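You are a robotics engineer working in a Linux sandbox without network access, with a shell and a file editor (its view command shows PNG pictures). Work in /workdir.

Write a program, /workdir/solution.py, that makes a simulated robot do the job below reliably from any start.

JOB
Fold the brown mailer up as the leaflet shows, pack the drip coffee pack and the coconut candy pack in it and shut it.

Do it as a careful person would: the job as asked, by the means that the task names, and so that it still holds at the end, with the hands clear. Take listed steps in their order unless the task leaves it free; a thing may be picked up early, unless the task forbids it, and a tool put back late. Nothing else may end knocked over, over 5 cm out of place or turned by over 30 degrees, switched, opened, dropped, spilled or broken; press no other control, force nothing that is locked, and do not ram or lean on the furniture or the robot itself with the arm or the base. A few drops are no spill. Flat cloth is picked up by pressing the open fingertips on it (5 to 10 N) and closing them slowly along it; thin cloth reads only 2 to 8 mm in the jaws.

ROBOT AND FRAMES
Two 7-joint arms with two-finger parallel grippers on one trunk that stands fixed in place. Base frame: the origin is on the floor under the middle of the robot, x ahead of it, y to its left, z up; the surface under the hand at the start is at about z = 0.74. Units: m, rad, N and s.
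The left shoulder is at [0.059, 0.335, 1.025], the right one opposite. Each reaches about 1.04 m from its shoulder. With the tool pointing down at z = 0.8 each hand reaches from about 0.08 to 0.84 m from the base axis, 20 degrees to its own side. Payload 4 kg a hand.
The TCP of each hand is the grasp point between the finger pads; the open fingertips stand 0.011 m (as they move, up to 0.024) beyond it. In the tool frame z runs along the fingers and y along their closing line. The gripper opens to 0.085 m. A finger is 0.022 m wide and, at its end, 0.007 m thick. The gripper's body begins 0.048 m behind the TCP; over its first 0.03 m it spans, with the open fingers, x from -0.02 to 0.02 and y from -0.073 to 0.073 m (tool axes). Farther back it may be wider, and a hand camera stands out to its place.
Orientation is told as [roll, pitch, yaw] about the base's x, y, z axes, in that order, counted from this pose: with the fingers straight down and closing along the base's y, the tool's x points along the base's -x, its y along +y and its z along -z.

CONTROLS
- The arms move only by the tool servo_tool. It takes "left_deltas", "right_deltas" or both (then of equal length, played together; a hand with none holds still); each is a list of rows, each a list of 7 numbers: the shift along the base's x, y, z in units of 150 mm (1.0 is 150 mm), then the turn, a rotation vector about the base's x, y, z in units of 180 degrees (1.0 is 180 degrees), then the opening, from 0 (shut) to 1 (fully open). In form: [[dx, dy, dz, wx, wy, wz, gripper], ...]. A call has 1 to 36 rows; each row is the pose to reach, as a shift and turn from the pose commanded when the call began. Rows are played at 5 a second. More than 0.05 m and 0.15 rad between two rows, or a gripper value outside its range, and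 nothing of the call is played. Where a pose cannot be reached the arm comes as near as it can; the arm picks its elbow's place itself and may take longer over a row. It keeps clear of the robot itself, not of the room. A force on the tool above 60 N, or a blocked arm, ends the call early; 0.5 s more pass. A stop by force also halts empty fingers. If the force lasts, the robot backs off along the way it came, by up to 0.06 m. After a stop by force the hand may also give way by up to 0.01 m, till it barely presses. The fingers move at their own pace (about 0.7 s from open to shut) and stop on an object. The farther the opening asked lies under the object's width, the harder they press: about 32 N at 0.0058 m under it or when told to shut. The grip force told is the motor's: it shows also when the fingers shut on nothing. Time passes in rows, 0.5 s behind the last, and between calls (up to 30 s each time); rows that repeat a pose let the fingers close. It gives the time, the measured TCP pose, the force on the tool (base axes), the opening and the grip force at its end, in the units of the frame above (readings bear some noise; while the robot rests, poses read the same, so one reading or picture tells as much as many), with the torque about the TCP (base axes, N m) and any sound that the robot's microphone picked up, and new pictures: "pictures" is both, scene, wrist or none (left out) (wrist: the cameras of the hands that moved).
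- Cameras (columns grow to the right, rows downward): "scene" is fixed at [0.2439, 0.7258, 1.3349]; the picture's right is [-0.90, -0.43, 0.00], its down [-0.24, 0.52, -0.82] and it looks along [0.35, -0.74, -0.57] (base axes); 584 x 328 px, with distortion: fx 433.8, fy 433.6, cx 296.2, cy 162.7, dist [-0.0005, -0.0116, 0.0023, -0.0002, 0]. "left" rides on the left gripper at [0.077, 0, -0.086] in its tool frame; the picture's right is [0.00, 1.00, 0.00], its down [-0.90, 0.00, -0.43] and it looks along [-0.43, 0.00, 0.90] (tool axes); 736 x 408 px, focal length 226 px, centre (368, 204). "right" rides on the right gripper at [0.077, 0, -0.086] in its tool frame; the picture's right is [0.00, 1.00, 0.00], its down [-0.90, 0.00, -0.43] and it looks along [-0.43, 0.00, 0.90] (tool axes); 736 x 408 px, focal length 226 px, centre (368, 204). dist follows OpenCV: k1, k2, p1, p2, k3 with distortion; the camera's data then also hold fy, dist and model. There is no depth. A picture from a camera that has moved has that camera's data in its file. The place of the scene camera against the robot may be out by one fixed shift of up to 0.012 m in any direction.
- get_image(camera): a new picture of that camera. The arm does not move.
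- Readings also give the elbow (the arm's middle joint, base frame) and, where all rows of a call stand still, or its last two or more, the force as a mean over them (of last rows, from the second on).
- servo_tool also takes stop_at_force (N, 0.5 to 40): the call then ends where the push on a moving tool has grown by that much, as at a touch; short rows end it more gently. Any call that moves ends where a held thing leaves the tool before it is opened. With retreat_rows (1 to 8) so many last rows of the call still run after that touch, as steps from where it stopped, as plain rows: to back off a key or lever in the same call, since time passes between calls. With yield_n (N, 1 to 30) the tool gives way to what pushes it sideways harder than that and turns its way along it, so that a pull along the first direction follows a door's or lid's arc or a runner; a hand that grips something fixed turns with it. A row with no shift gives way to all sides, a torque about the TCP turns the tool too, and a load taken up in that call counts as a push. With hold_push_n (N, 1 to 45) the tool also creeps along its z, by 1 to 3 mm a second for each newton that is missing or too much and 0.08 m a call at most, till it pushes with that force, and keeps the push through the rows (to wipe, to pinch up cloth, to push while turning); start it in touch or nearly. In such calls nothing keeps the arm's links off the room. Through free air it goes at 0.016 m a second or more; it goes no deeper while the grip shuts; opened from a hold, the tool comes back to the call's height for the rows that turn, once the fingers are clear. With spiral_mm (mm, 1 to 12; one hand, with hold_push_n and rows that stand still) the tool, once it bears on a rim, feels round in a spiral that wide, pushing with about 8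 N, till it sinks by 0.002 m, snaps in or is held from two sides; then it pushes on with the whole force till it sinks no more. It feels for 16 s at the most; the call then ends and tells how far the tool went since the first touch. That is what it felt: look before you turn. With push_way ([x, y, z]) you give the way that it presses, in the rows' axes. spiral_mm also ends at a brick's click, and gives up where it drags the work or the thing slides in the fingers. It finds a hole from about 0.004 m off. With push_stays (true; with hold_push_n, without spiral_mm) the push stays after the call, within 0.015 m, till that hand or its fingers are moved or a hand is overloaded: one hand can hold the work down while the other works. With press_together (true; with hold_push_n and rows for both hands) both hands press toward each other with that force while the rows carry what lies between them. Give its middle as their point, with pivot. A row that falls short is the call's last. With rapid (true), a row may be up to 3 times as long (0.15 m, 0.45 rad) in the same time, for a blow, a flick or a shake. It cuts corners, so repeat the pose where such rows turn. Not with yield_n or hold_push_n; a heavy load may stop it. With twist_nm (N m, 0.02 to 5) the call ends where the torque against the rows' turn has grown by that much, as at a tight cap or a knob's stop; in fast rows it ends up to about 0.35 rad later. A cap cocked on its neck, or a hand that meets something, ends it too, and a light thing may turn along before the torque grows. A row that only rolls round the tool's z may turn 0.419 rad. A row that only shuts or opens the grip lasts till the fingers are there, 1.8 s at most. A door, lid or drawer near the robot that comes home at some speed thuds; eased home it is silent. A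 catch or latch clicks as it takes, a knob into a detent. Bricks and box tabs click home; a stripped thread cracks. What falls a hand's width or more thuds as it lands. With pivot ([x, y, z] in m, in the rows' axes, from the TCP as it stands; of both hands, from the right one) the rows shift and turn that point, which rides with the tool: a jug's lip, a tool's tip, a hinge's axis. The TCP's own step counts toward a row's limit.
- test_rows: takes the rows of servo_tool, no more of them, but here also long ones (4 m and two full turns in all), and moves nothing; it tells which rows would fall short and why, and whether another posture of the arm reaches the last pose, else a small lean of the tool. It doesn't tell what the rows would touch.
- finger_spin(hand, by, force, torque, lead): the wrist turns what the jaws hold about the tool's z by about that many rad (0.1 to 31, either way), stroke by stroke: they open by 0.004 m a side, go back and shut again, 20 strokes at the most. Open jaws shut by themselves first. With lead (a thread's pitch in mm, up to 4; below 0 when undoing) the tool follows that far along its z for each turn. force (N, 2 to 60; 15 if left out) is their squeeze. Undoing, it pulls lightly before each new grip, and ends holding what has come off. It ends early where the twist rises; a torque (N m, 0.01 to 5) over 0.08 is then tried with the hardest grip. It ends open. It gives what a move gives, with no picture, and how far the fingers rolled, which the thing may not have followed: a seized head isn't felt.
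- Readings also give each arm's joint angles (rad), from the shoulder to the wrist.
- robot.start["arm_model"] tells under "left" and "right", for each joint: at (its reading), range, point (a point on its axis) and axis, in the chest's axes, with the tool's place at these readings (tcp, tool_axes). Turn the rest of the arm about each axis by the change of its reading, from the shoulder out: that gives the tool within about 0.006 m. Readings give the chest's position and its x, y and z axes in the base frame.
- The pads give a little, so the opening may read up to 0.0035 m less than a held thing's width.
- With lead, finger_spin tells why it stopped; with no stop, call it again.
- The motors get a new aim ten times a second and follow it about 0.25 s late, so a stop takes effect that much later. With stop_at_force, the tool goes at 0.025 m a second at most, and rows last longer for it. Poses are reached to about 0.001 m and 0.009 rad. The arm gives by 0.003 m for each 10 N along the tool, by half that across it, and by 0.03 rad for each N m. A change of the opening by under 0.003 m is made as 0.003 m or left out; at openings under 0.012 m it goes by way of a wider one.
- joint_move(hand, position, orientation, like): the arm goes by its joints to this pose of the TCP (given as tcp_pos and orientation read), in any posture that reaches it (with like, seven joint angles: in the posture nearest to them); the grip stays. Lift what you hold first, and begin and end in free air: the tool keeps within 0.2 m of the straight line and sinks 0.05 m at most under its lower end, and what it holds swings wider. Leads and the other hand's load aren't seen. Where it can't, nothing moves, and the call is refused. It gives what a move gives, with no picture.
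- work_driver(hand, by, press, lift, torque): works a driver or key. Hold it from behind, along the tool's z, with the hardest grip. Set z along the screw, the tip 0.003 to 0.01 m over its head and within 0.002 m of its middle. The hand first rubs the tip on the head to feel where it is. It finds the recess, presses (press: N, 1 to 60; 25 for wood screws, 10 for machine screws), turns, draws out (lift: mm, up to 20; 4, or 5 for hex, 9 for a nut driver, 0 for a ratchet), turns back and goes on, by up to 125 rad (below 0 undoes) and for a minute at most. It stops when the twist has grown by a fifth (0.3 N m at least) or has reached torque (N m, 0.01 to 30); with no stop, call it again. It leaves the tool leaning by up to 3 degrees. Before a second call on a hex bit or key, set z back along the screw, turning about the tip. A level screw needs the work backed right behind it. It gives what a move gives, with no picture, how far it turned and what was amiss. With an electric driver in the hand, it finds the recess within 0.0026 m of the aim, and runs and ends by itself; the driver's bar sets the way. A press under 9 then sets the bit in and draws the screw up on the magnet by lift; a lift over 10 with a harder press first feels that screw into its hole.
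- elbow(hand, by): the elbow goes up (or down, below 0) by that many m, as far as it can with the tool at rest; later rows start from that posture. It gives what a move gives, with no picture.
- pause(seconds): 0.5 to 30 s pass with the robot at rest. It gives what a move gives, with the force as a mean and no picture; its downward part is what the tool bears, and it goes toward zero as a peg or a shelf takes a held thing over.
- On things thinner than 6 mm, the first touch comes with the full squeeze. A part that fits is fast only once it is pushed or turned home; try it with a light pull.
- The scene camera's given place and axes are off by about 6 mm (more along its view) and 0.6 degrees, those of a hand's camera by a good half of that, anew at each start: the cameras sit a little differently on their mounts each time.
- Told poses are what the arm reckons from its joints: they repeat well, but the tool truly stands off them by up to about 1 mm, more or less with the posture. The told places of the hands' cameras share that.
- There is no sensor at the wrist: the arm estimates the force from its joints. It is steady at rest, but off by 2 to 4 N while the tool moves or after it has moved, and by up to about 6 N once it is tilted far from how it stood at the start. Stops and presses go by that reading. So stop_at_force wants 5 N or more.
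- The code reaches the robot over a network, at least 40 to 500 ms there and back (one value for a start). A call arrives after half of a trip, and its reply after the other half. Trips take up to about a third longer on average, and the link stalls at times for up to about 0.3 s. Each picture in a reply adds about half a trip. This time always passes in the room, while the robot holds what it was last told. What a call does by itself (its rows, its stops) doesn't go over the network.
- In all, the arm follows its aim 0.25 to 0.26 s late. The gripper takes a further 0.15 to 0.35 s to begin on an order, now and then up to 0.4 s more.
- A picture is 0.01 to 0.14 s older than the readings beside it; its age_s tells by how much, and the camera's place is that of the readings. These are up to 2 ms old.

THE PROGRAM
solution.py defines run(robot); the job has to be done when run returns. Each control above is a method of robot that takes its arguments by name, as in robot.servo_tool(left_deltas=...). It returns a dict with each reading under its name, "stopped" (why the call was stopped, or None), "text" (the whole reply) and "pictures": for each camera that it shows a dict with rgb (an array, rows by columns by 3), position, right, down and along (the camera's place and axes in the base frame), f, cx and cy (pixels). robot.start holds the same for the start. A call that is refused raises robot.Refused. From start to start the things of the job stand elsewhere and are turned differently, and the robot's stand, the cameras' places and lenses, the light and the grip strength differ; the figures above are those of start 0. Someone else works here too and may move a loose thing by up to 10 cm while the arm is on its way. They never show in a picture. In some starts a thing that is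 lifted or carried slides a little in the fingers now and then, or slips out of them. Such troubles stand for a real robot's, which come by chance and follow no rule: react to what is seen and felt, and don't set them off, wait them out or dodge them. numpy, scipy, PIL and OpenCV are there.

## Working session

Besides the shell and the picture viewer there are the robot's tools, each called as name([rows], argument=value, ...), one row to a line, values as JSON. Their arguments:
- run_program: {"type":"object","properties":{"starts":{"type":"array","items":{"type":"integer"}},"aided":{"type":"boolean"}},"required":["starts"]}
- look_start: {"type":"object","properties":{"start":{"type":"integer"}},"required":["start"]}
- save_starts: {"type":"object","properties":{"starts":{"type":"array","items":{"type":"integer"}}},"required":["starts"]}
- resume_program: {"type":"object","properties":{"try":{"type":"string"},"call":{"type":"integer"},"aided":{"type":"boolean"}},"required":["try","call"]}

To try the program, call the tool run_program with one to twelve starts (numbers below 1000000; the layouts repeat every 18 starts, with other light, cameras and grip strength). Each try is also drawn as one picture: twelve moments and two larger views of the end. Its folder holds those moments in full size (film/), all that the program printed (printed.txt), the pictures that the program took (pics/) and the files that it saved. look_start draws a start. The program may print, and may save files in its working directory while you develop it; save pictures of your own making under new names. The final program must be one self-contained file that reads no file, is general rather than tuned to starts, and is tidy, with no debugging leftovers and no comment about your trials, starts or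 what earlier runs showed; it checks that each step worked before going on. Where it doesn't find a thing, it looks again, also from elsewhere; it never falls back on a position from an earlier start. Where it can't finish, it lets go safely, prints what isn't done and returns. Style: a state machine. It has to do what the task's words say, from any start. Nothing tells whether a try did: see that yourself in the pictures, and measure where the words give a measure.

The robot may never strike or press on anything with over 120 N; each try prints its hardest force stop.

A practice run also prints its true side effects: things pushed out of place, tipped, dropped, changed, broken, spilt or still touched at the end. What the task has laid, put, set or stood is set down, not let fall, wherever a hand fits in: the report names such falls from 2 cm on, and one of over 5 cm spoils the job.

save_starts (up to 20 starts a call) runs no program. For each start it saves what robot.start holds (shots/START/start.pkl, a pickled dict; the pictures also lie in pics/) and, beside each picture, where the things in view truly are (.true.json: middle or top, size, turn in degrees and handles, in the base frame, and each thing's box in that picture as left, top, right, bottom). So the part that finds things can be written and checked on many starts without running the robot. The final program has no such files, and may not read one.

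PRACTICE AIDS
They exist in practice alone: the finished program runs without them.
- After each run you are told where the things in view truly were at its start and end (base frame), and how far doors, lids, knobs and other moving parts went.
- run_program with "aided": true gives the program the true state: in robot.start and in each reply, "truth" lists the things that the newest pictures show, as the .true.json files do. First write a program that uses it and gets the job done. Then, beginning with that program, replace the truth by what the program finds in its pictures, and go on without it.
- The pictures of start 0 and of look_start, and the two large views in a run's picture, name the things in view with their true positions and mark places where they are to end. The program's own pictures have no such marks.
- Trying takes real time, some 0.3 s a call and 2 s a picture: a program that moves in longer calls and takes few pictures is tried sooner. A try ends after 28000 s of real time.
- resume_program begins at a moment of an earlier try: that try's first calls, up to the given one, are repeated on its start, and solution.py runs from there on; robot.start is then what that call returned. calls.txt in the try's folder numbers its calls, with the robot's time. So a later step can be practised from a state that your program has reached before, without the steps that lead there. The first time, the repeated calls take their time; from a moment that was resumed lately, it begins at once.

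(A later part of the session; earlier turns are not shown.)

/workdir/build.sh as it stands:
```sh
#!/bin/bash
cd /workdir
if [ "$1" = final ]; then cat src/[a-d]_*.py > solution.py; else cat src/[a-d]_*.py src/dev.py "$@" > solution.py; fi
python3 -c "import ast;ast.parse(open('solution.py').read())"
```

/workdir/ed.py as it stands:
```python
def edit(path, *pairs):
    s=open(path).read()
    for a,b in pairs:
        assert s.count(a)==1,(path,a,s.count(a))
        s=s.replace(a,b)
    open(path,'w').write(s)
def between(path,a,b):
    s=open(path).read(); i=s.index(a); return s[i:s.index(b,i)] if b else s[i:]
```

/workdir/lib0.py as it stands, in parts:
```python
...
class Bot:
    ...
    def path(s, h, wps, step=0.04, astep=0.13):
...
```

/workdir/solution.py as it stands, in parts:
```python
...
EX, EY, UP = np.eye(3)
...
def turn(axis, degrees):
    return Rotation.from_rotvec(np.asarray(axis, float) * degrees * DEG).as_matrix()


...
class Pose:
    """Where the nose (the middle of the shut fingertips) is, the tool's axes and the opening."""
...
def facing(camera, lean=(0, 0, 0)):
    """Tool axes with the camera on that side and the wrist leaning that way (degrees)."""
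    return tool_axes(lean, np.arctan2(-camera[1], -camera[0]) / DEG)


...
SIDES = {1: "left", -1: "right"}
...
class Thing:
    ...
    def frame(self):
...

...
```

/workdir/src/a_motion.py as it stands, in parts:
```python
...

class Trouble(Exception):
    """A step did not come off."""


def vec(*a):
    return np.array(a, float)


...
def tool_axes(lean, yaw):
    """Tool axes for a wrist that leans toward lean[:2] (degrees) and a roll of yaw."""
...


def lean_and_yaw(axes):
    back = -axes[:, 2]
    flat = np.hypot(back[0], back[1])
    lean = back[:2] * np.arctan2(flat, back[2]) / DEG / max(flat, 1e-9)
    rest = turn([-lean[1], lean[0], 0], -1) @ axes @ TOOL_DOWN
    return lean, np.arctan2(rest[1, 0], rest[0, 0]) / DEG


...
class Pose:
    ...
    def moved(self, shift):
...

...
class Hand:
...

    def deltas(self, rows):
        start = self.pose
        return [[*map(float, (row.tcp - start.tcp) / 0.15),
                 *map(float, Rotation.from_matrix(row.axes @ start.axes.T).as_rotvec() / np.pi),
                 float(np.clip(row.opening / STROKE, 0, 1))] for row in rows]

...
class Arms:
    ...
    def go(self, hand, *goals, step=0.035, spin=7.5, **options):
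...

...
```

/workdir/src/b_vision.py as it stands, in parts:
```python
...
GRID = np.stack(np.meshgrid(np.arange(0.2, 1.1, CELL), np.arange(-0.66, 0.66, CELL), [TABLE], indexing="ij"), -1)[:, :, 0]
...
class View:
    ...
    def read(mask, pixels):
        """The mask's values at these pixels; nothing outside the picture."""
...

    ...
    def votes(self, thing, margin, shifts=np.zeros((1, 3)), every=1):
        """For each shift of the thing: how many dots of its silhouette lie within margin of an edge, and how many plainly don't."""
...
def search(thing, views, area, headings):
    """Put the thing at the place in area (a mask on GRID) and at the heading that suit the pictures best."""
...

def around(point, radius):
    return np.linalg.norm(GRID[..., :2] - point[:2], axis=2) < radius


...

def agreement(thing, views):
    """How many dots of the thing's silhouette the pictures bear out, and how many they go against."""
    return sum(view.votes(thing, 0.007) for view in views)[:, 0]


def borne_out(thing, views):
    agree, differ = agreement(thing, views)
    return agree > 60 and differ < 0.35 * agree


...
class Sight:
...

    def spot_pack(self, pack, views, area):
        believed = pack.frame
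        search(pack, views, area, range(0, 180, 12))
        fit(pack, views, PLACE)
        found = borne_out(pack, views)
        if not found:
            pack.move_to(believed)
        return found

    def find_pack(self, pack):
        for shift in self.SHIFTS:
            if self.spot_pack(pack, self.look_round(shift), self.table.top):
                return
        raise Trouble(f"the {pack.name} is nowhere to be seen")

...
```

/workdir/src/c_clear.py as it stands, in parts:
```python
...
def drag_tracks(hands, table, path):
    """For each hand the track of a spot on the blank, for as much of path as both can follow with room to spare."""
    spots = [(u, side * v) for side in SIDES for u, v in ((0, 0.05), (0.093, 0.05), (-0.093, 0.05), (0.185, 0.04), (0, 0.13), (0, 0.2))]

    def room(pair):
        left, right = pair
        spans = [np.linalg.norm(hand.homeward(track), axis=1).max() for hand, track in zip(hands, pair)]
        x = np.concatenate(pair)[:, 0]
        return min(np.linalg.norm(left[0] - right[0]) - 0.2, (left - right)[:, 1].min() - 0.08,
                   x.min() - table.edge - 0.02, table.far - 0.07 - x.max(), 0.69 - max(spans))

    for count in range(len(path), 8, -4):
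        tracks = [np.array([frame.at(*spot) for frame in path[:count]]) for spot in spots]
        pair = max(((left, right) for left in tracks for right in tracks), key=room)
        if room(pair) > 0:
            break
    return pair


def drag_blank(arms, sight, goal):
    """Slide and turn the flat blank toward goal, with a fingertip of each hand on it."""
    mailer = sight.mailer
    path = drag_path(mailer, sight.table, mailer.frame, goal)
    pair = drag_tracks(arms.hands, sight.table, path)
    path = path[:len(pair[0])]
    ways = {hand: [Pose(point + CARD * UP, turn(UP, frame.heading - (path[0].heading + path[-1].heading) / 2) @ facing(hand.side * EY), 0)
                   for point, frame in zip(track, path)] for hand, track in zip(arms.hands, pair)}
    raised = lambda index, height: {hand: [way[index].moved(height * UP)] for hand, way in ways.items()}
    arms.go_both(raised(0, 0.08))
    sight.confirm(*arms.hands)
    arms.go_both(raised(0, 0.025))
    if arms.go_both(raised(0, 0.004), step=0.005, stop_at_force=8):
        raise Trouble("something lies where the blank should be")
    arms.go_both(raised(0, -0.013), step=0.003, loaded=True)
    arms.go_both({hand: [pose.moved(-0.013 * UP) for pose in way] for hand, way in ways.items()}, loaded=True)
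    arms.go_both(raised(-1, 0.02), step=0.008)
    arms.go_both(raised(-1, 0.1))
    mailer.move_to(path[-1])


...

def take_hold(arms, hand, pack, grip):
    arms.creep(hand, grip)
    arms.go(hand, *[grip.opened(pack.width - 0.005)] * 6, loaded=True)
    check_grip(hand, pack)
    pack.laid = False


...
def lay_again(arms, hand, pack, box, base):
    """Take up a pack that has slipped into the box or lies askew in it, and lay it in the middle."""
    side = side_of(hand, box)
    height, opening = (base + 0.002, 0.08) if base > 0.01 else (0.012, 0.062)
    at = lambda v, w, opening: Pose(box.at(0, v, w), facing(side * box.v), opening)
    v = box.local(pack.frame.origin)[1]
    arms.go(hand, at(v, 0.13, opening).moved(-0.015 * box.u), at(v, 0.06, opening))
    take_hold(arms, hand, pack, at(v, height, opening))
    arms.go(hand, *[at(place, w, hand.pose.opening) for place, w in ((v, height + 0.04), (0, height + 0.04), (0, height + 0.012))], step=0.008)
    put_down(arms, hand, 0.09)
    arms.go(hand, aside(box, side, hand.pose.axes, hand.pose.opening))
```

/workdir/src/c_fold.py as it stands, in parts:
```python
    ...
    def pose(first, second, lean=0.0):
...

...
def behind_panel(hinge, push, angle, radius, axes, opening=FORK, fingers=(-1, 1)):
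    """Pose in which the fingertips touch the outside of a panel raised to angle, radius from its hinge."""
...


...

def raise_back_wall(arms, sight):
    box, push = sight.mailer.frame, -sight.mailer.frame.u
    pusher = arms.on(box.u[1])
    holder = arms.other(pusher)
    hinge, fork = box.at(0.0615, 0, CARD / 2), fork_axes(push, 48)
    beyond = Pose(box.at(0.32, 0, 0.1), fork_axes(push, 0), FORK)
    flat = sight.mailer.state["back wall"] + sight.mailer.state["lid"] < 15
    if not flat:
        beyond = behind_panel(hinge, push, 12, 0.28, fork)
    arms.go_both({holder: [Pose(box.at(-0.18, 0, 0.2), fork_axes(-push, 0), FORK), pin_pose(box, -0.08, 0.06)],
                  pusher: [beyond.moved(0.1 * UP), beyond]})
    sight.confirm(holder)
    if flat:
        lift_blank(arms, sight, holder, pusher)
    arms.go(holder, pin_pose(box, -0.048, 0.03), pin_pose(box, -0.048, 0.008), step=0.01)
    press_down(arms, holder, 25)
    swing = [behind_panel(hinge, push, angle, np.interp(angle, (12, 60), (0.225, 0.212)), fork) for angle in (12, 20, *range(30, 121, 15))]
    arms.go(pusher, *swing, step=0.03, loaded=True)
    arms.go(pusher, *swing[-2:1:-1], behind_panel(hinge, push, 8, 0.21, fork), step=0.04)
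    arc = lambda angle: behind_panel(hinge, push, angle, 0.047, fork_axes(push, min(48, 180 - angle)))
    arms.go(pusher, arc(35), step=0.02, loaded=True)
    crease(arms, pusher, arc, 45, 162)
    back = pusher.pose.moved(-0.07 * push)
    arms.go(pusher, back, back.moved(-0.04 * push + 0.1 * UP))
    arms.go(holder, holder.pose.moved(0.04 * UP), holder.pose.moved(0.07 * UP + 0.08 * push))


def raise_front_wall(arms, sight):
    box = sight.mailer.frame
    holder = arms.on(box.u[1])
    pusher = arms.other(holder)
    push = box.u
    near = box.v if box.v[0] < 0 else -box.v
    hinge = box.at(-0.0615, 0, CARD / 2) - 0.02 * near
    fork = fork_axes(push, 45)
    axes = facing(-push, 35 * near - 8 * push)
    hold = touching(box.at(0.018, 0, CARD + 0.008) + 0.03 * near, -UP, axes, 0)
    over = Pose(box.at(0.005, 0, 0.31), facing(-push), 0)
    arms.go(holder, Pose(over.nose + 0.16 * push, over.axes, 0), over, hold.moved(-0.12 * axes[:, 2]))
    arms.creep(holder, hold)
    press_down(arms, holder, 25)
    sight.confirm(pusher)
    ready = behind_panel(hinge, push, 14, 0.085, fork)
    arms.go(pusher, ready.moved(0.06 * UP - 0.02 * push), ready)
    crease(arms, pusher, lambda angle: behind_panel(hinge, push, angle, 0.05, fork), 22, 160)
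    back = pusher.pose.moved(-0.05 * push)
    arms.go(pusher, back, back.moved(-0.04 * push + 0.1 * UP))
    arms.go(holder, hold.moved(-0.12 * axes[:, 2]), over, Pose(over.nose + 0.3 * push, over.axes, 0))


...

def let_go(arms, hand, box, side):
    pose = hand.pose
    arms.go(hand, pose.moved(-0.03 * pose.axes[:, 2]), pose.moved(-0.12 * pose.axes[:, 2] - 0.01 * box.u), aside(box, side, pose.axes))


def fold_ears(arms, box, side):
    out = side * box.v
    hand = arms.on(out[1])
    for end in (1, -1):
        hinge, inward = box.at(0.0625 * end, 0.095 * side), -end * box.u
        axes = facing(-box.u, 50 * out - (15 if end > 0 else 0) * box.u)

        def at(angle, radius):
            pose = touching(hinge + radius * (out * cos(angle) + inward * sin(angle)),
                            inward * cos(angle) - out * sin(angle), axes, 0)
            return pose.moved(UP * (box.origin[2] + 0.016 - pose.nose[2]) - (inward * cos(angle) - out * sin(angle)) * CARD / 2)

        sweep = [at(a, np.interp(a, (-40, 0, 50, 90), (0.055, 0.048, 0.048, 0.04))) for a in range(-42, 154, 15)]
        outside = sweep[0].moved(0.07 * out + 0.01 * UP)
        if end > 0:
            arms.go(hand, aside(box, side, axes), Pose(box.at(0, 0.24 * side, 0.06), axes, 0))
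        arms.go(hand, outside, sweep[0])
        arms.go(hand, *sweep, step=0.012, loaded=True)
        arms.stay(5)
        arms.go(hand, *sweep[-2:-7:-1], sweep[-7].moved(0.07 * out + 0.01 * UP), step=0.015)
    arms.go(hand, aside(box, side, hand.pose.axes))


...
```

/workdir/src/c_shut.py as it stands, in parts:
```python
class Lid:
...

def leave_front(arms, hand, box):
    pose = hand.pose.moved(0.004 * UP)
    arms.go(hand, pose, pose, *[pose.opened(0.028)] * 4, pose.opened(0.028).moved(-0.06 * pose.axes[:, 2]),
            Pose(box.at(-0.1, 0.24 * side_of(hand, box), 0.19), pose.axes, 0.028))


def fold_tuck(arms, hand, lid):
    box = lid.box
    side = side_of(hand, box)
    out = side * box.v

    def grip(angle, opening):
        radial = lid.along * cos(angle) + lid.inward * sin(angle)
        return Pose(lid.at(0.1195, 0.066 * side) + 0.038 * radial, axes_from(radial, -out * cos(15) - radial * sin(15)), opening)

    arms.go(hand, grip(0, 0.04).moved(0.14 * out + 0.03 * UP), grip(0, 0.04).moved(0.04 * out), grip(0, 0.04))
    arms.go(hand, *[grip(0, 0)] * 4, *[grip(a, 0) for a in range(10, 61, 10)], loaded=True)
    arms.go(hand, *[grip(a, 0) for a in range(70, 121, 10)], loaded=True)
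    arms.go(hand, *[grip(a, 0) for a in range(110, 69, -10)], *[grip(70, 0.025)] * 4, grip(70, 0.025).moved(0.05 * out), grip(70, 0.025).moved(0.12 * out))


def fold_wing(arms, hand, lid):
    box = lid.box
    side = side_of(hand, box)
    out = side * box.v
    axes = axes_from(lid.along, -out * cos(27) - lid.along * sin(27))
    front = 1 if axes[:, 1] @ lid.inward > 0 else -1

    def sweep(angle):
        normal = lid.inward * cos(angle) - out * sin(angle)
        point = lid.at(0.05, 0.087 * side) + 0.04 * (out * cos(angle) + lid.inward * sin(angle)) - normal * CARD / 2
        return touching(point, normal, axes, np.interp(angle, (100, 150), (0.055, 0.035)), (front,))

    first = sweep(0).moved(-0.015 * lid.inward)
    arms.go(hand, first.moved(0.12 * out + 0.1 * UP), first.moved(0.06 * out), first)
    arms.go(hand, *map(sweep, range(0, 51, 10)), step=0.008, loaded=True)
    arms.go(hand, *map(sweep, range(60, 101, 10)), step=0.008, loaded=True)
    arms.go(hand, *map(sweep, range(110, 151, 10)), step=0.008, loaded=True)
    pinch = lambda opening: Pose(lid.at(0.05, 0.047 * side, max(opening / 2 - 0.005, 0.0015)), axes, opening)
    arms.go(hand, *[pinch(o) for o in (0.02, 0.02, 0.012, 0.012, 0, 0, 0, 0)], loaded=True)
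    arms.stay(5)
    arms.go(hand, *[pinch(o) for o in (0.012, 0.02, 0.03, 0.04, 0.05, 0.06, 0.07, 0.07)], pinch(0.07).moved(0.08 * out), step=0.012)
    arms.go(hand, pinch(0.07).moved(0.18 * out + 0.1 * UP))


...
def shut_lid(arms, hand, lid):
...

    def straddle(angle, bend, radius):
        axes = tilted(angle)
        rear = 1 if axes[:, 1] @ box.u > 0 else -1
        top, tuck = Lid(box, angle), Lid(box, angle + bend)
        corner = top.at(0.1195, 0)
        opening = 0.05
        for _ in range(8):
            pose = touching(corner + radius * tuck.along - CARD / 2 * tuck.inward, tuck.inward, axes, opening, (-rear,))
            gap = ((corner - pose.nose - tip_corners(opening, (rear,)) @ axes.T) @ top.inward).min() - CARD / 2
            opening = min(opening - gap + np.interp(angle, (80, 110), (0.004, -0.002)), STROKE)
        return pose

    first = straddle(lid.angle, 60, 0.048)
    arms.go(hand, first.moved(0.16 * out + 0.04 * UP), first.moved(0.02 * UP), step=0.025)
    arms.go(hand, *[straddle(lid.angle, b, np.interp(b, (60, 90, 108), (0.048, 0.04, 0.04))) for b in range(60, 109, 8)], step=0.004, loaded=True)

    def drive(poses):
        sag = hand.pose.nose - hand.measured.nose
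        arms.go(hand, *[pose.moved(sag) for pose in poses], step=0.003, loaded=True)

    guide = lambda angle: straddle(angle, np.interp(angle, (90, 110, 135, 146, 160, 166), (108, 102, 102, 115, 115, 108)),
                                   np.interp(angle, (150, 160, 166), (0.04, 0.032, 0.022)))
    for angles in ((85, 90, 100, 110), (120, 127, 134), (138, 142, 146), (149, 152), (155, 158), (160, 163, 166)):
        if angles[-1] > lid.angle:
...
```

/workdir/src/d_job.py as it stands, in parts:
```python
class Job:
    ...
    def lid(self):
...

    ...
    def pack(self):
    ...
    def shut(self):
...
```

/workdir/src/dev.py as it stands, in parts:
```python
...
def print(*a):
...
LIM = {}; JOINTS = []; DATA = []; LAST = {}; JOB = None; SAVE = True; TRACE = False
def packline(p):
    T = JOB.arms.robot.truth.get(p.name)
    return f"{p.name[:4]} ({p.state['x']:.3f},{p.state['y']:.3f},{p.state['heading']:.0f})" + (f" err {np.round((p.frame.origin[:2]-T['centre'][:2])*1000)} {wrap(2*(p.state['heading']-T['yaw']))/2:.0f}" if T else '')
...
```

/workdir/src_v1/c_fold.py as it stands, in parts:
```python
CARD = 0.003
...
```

View /workdir/v/leaf.png

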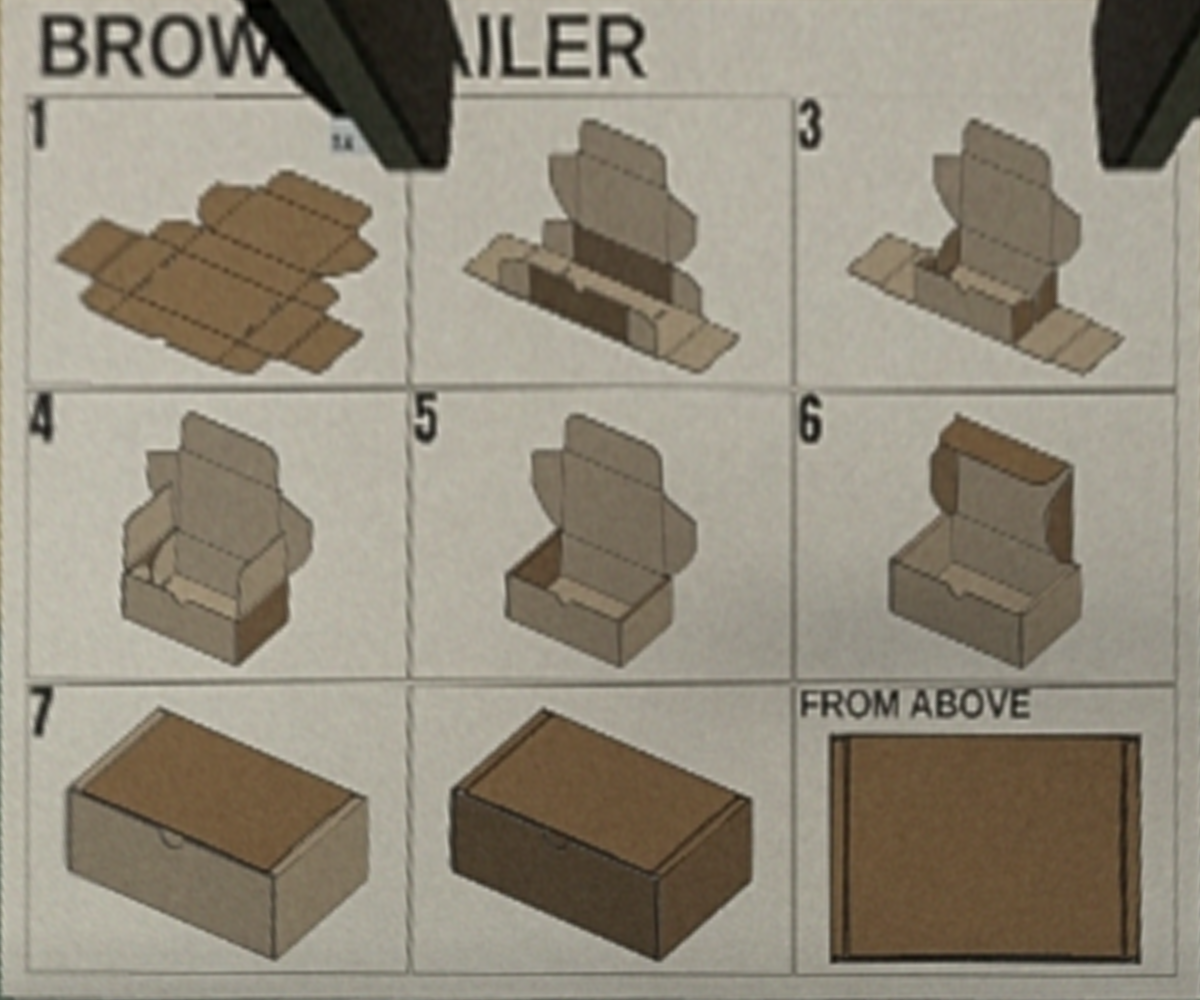

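```bash
cd /workdir && python3 - <<'E'
from ed import *
def head(path, title):
    s = open(path).read().lstrip('\n')
    open(path, 'w').write(f"\n\n# ---- {title} ----\n\n" + s)
head('src/b_model.py', 'Models of the mailer and the packs')
head('src/b_vision.py', 'Finding things in the pictures')
head('src/c_clear.py', 'Moving the blank and the packs')
head('src/c_fold.py', 'Folding the walls')
head('src/c_shut.py', 'Shutting the lid')
head('src/d_job.py', 'The job')
edit('src/a_motion.py',
('class Trouble(Exception):\n    """A step did not come off."""\n\n\n', 'class Trouble(Exception):\n    """A step did not come off."""\n\n\n# ---- Moving the arms ----\n\n'),
('def lean_and_yaw(axes):\n', 'def lean_and_yaw(axes):\n    """The inverse of tool_axes."""\n'),
('    def deltas(self, rows):\n', '    def deltas(self, rows):\n        """The rows as servo_tool takes them."""\n'))
edit('src/b_vision.py',
('def around(point, radius):\n', 'def around(point, radius):\n    """The cells of GRID within radius of point."""\n'),
('    def spot_pack(self, pack, views, area):\n', '    def spot_pack(self, pack, views, area):\n        """Whether these pictures show the pack in area. If so, its place is noted."""\n'),
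('    def find_pack(self, pack):\n', '    def find_pack(self, pack):\n        """Look for a pack all over the table, from one place after another."""\n'),
('''def agreement(thing, views):
    """How many dots of the thing's silhouette the pictures bear out, and how many they go against."""
    return sum(view.votes(thing, 0.007) for view in views)[:, 0]


def borne_out(thing, views):
    agree, differ = agreement(thing, views)
''', '''def borne_out(thing, views):
    """Whether the pictures show the thing's silhouette where it is believed to be."""
    agree, differ = sum(view.votes(thing, 0.007) for view in views)[:, 0]
'''))
edit('src/dev.py', ('def packline(p):', 'def agreement(thing, views): return sum(view.votes(thing, 0.007) for view in views)[:, 0]\ndef packline(p):'))
edit('src/c_clear.py',
('def take_hold(arms, hand, pack, grip):\n', 'def take_hold(arms, hand, pack, grip):\n    """Come down to grip and close just enough to hold the pack."""\n'))
edit('src/c_fold.py',
('def raise_back_wall(arms, sight):\n', 'def raise_back_wall(arms, sight):\n    """One hand pins the floor. The other swings the lid up, then goes in low and creases the wall."""\n'),
('def raise_front_wall(arms, sight):\n', 'def raise_front_wall(arms, sight):\n    """One hand reaches over the lid and pins the floor; the other gets under the front wall and creases it."""\n'),
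('def let_go(arms, hand, box, side):\n', 'def let_go(arms, hand, box, side):\n    """Draw the hand that pins the floor out of the mailer."""\n'),
('def fold_ears(arms, box, side):\n', 'def fold_ears(arms, box, side):\n    """Sweep both ears of one side far inward with the shut fingers, so that they rest square."""\n'))
edit('src/c_shut.py',
('def leave_front(arms, hand, box):\n', 'def leave_front(arms, hand, box):\n    """Ease off, let go of the front wall and draw away."""\n'),
('def fold_tuck(arms, hand, lid):\n', 'def fold_tuck(arms, hand, lid):\n    """Crease the tuck only part way: its spring against the front wall is what keeps the lid shut."""\n'),
('def fold_wing(arms, hand, lid):\n', 'def fold_wing(arms, hand, lid):\n    """Sweep a wing round onto the lid and pinch it flat, so that it rests a little past square."""\n'),
('''    arms.go(hand, *[grip(a, 0) for a in range(110, 69, -10)], *[grip(70, 0.025)] * 4, grip(70, 0.025).moved(0.05 * out), grip(70, 0.025).moved(0.12 * out))
''', '''    free = grip(70, 0.025)
    arms.go(hand, *[grip(a, 0) for a in range(110, 69, -10)], *[free] * 4, free.moved(0.05 * out), free.moved(0.12 * out))
'''),
('''    arms.go(hand, *[straddle(lid.angle, b, np.interp(b, (60, 90, 108), (0.048, 0.04, 0.04))) for b in range(60, 109, 8)], step=0.004, loaded=True)
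''', '''    bending = [straddle(lid.angle, bend, np.interp(bend, (60, 90), (0.048, 0.04))) for bend in range(60, 109, 8)]
    arms.go(hand, *bending, step=0.004, loaded=True)
'''),
('''    def drive(poses):
''', '''    def drive(poses):
        """Go through the poses, making up for how far the arm gives under the lid."""
'''),
('''    def straddle(angle, bend, radius):
''', '''    def straddle(angle, bend, radius):
        """One fingertip on the lid at angle, the other radius down the tuck, which is bent by bend."""
'''))
E
./build.sh final; python3 - <<'E'
import ast,re,collections
s=open('/workdir/solution.py').read()
t=ast.parse(s)
names=collections.Counter(re.findall(r'[A-Za-z_]\w*',s))
for n in ast.walk(t):
    if isinstance(n,(ast.FunctionDef,ast.ClassDef)) and names[n.name]<2: print('unused',n.name)
    if isinstance(n,ast.FunctionDef):
        loads={x.id for x in ast.walk(n) if isinstance(x,ast.Name) and isinstance(x.ctx,ast.Load)}
        for x in ast.walk(n):
            if isinstance(x,ast.Name) and isinstance(x.ctx,ast.Store) and x.id not in loads and x.id!='_': print('unused local',n.name,x.id)
        for a in n.args.args:
            if a.arg not in loads and a.arg!='self': print('unused arg',n.name,a.arg)
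for n in t.body:
    if isinstance(n,ast.Assign):
        for x in ast.walk(n.targets[0]):
            if isinstance(x,ast.Name) and names[x.id]<2: print('unused const',x.id)
attrs=collections.Counter(x.attr for x in ast.walk(t) if isinstance(x,ast.Attribute) and isinstance(x.ctx,ast.Load))
print({x.attr for x in ast.walk(t) if isinstance(x,ast.Attribute) and isinstance(x.ctx,ast.Store) and not attrs[x.attr]})
L=s.split('\n'); print(len(L),[(i+1,len(l)) for i,l in enumerate(L) if len(l)>135])
print([l for l in L if re.search(r'truth|open\(|print\(|pickle',l)])
E
```

```text
set()
1696 [(786, 136), (809, 138), (985, 143), (1116, 139)]
['def footprint(thing, frames):', '                print(f"{self.STEPS[self.step]}: {trouble}")', '        print("The mailer is folded, packed and shut.")', '        print("Not done: " + ", ".join(self.STEPS[step] for step in steps[steps.index(self.step):]))', '            print(f"The hands may not be clear: {trouble}")', '        busy = footprint(self.mailer, path) | around(self.box_place.origin, 0.25)']
```

```bash
cd /workdir && python3 - <<'E'
from ed import *
edit('src/c_clear.py',
('''    spots = [(u, side * v) for side in SIDES for u, v in ((0, 0.05), (0.093, 0.05), (-0.093, 0.05), (0.185, 0.04), (0, 0.13), (0, 0.2))]
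''','''    half = (0, 0.05), (0.093, 0.05), (-0.093, 0.05), (0.185, 0.04), (0, 0.13), (0, 0.2)
    spots = [(u, side * v) for side in SIDES for u, v in half]
'''),
('''    ways = {hand: [Pose(point + CARD * UP, turn(UP, frame.heading - (path[0].heading + path[-1].heading) / 2) @ facing(hand.side * EY), 0)
''','''    midway = (path[0].heading + path[-1].heading) / 2
    ways = {hand: [Pose(point + CARD * UP, turn(UP, frame.heading - midway) @ facing(hand.side * EY), 0)
'''),
('''    arms.go(hand, *[at(place, w, hand.pose.opening) for place, w in ((v, height + 0.04), (0, height + 0.04), (0, height + 0.012))], step=0.008)
''','''    way = (v, height + 0.04), (0, height + 0.04), (0, height + 0.012)
    arms.go(hand, *[at(*place, hand.pose.opening) for place in way], step=0.008)
'''))
edit('src/c_fold.py',
('''    swing = [behind_panel(hinge, push, angle, np.interp(angle, (12, 60), (0.225, 0.212)), fork) for angle in (12, 20, *range(30, 121, 15))]
''','''    swing = [behind_panel(hinge, push, angle, np.interp(angle, (12, 60), (0.225, 0.212)), fork)
             for angle in (12, 20, *range(30, 121, 15))]
'''))
E
./build.sh final && python3 -c "import solution" && rm -rf __pycache__ && cp solution.py final_a.py
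```

```text
(no output)
```

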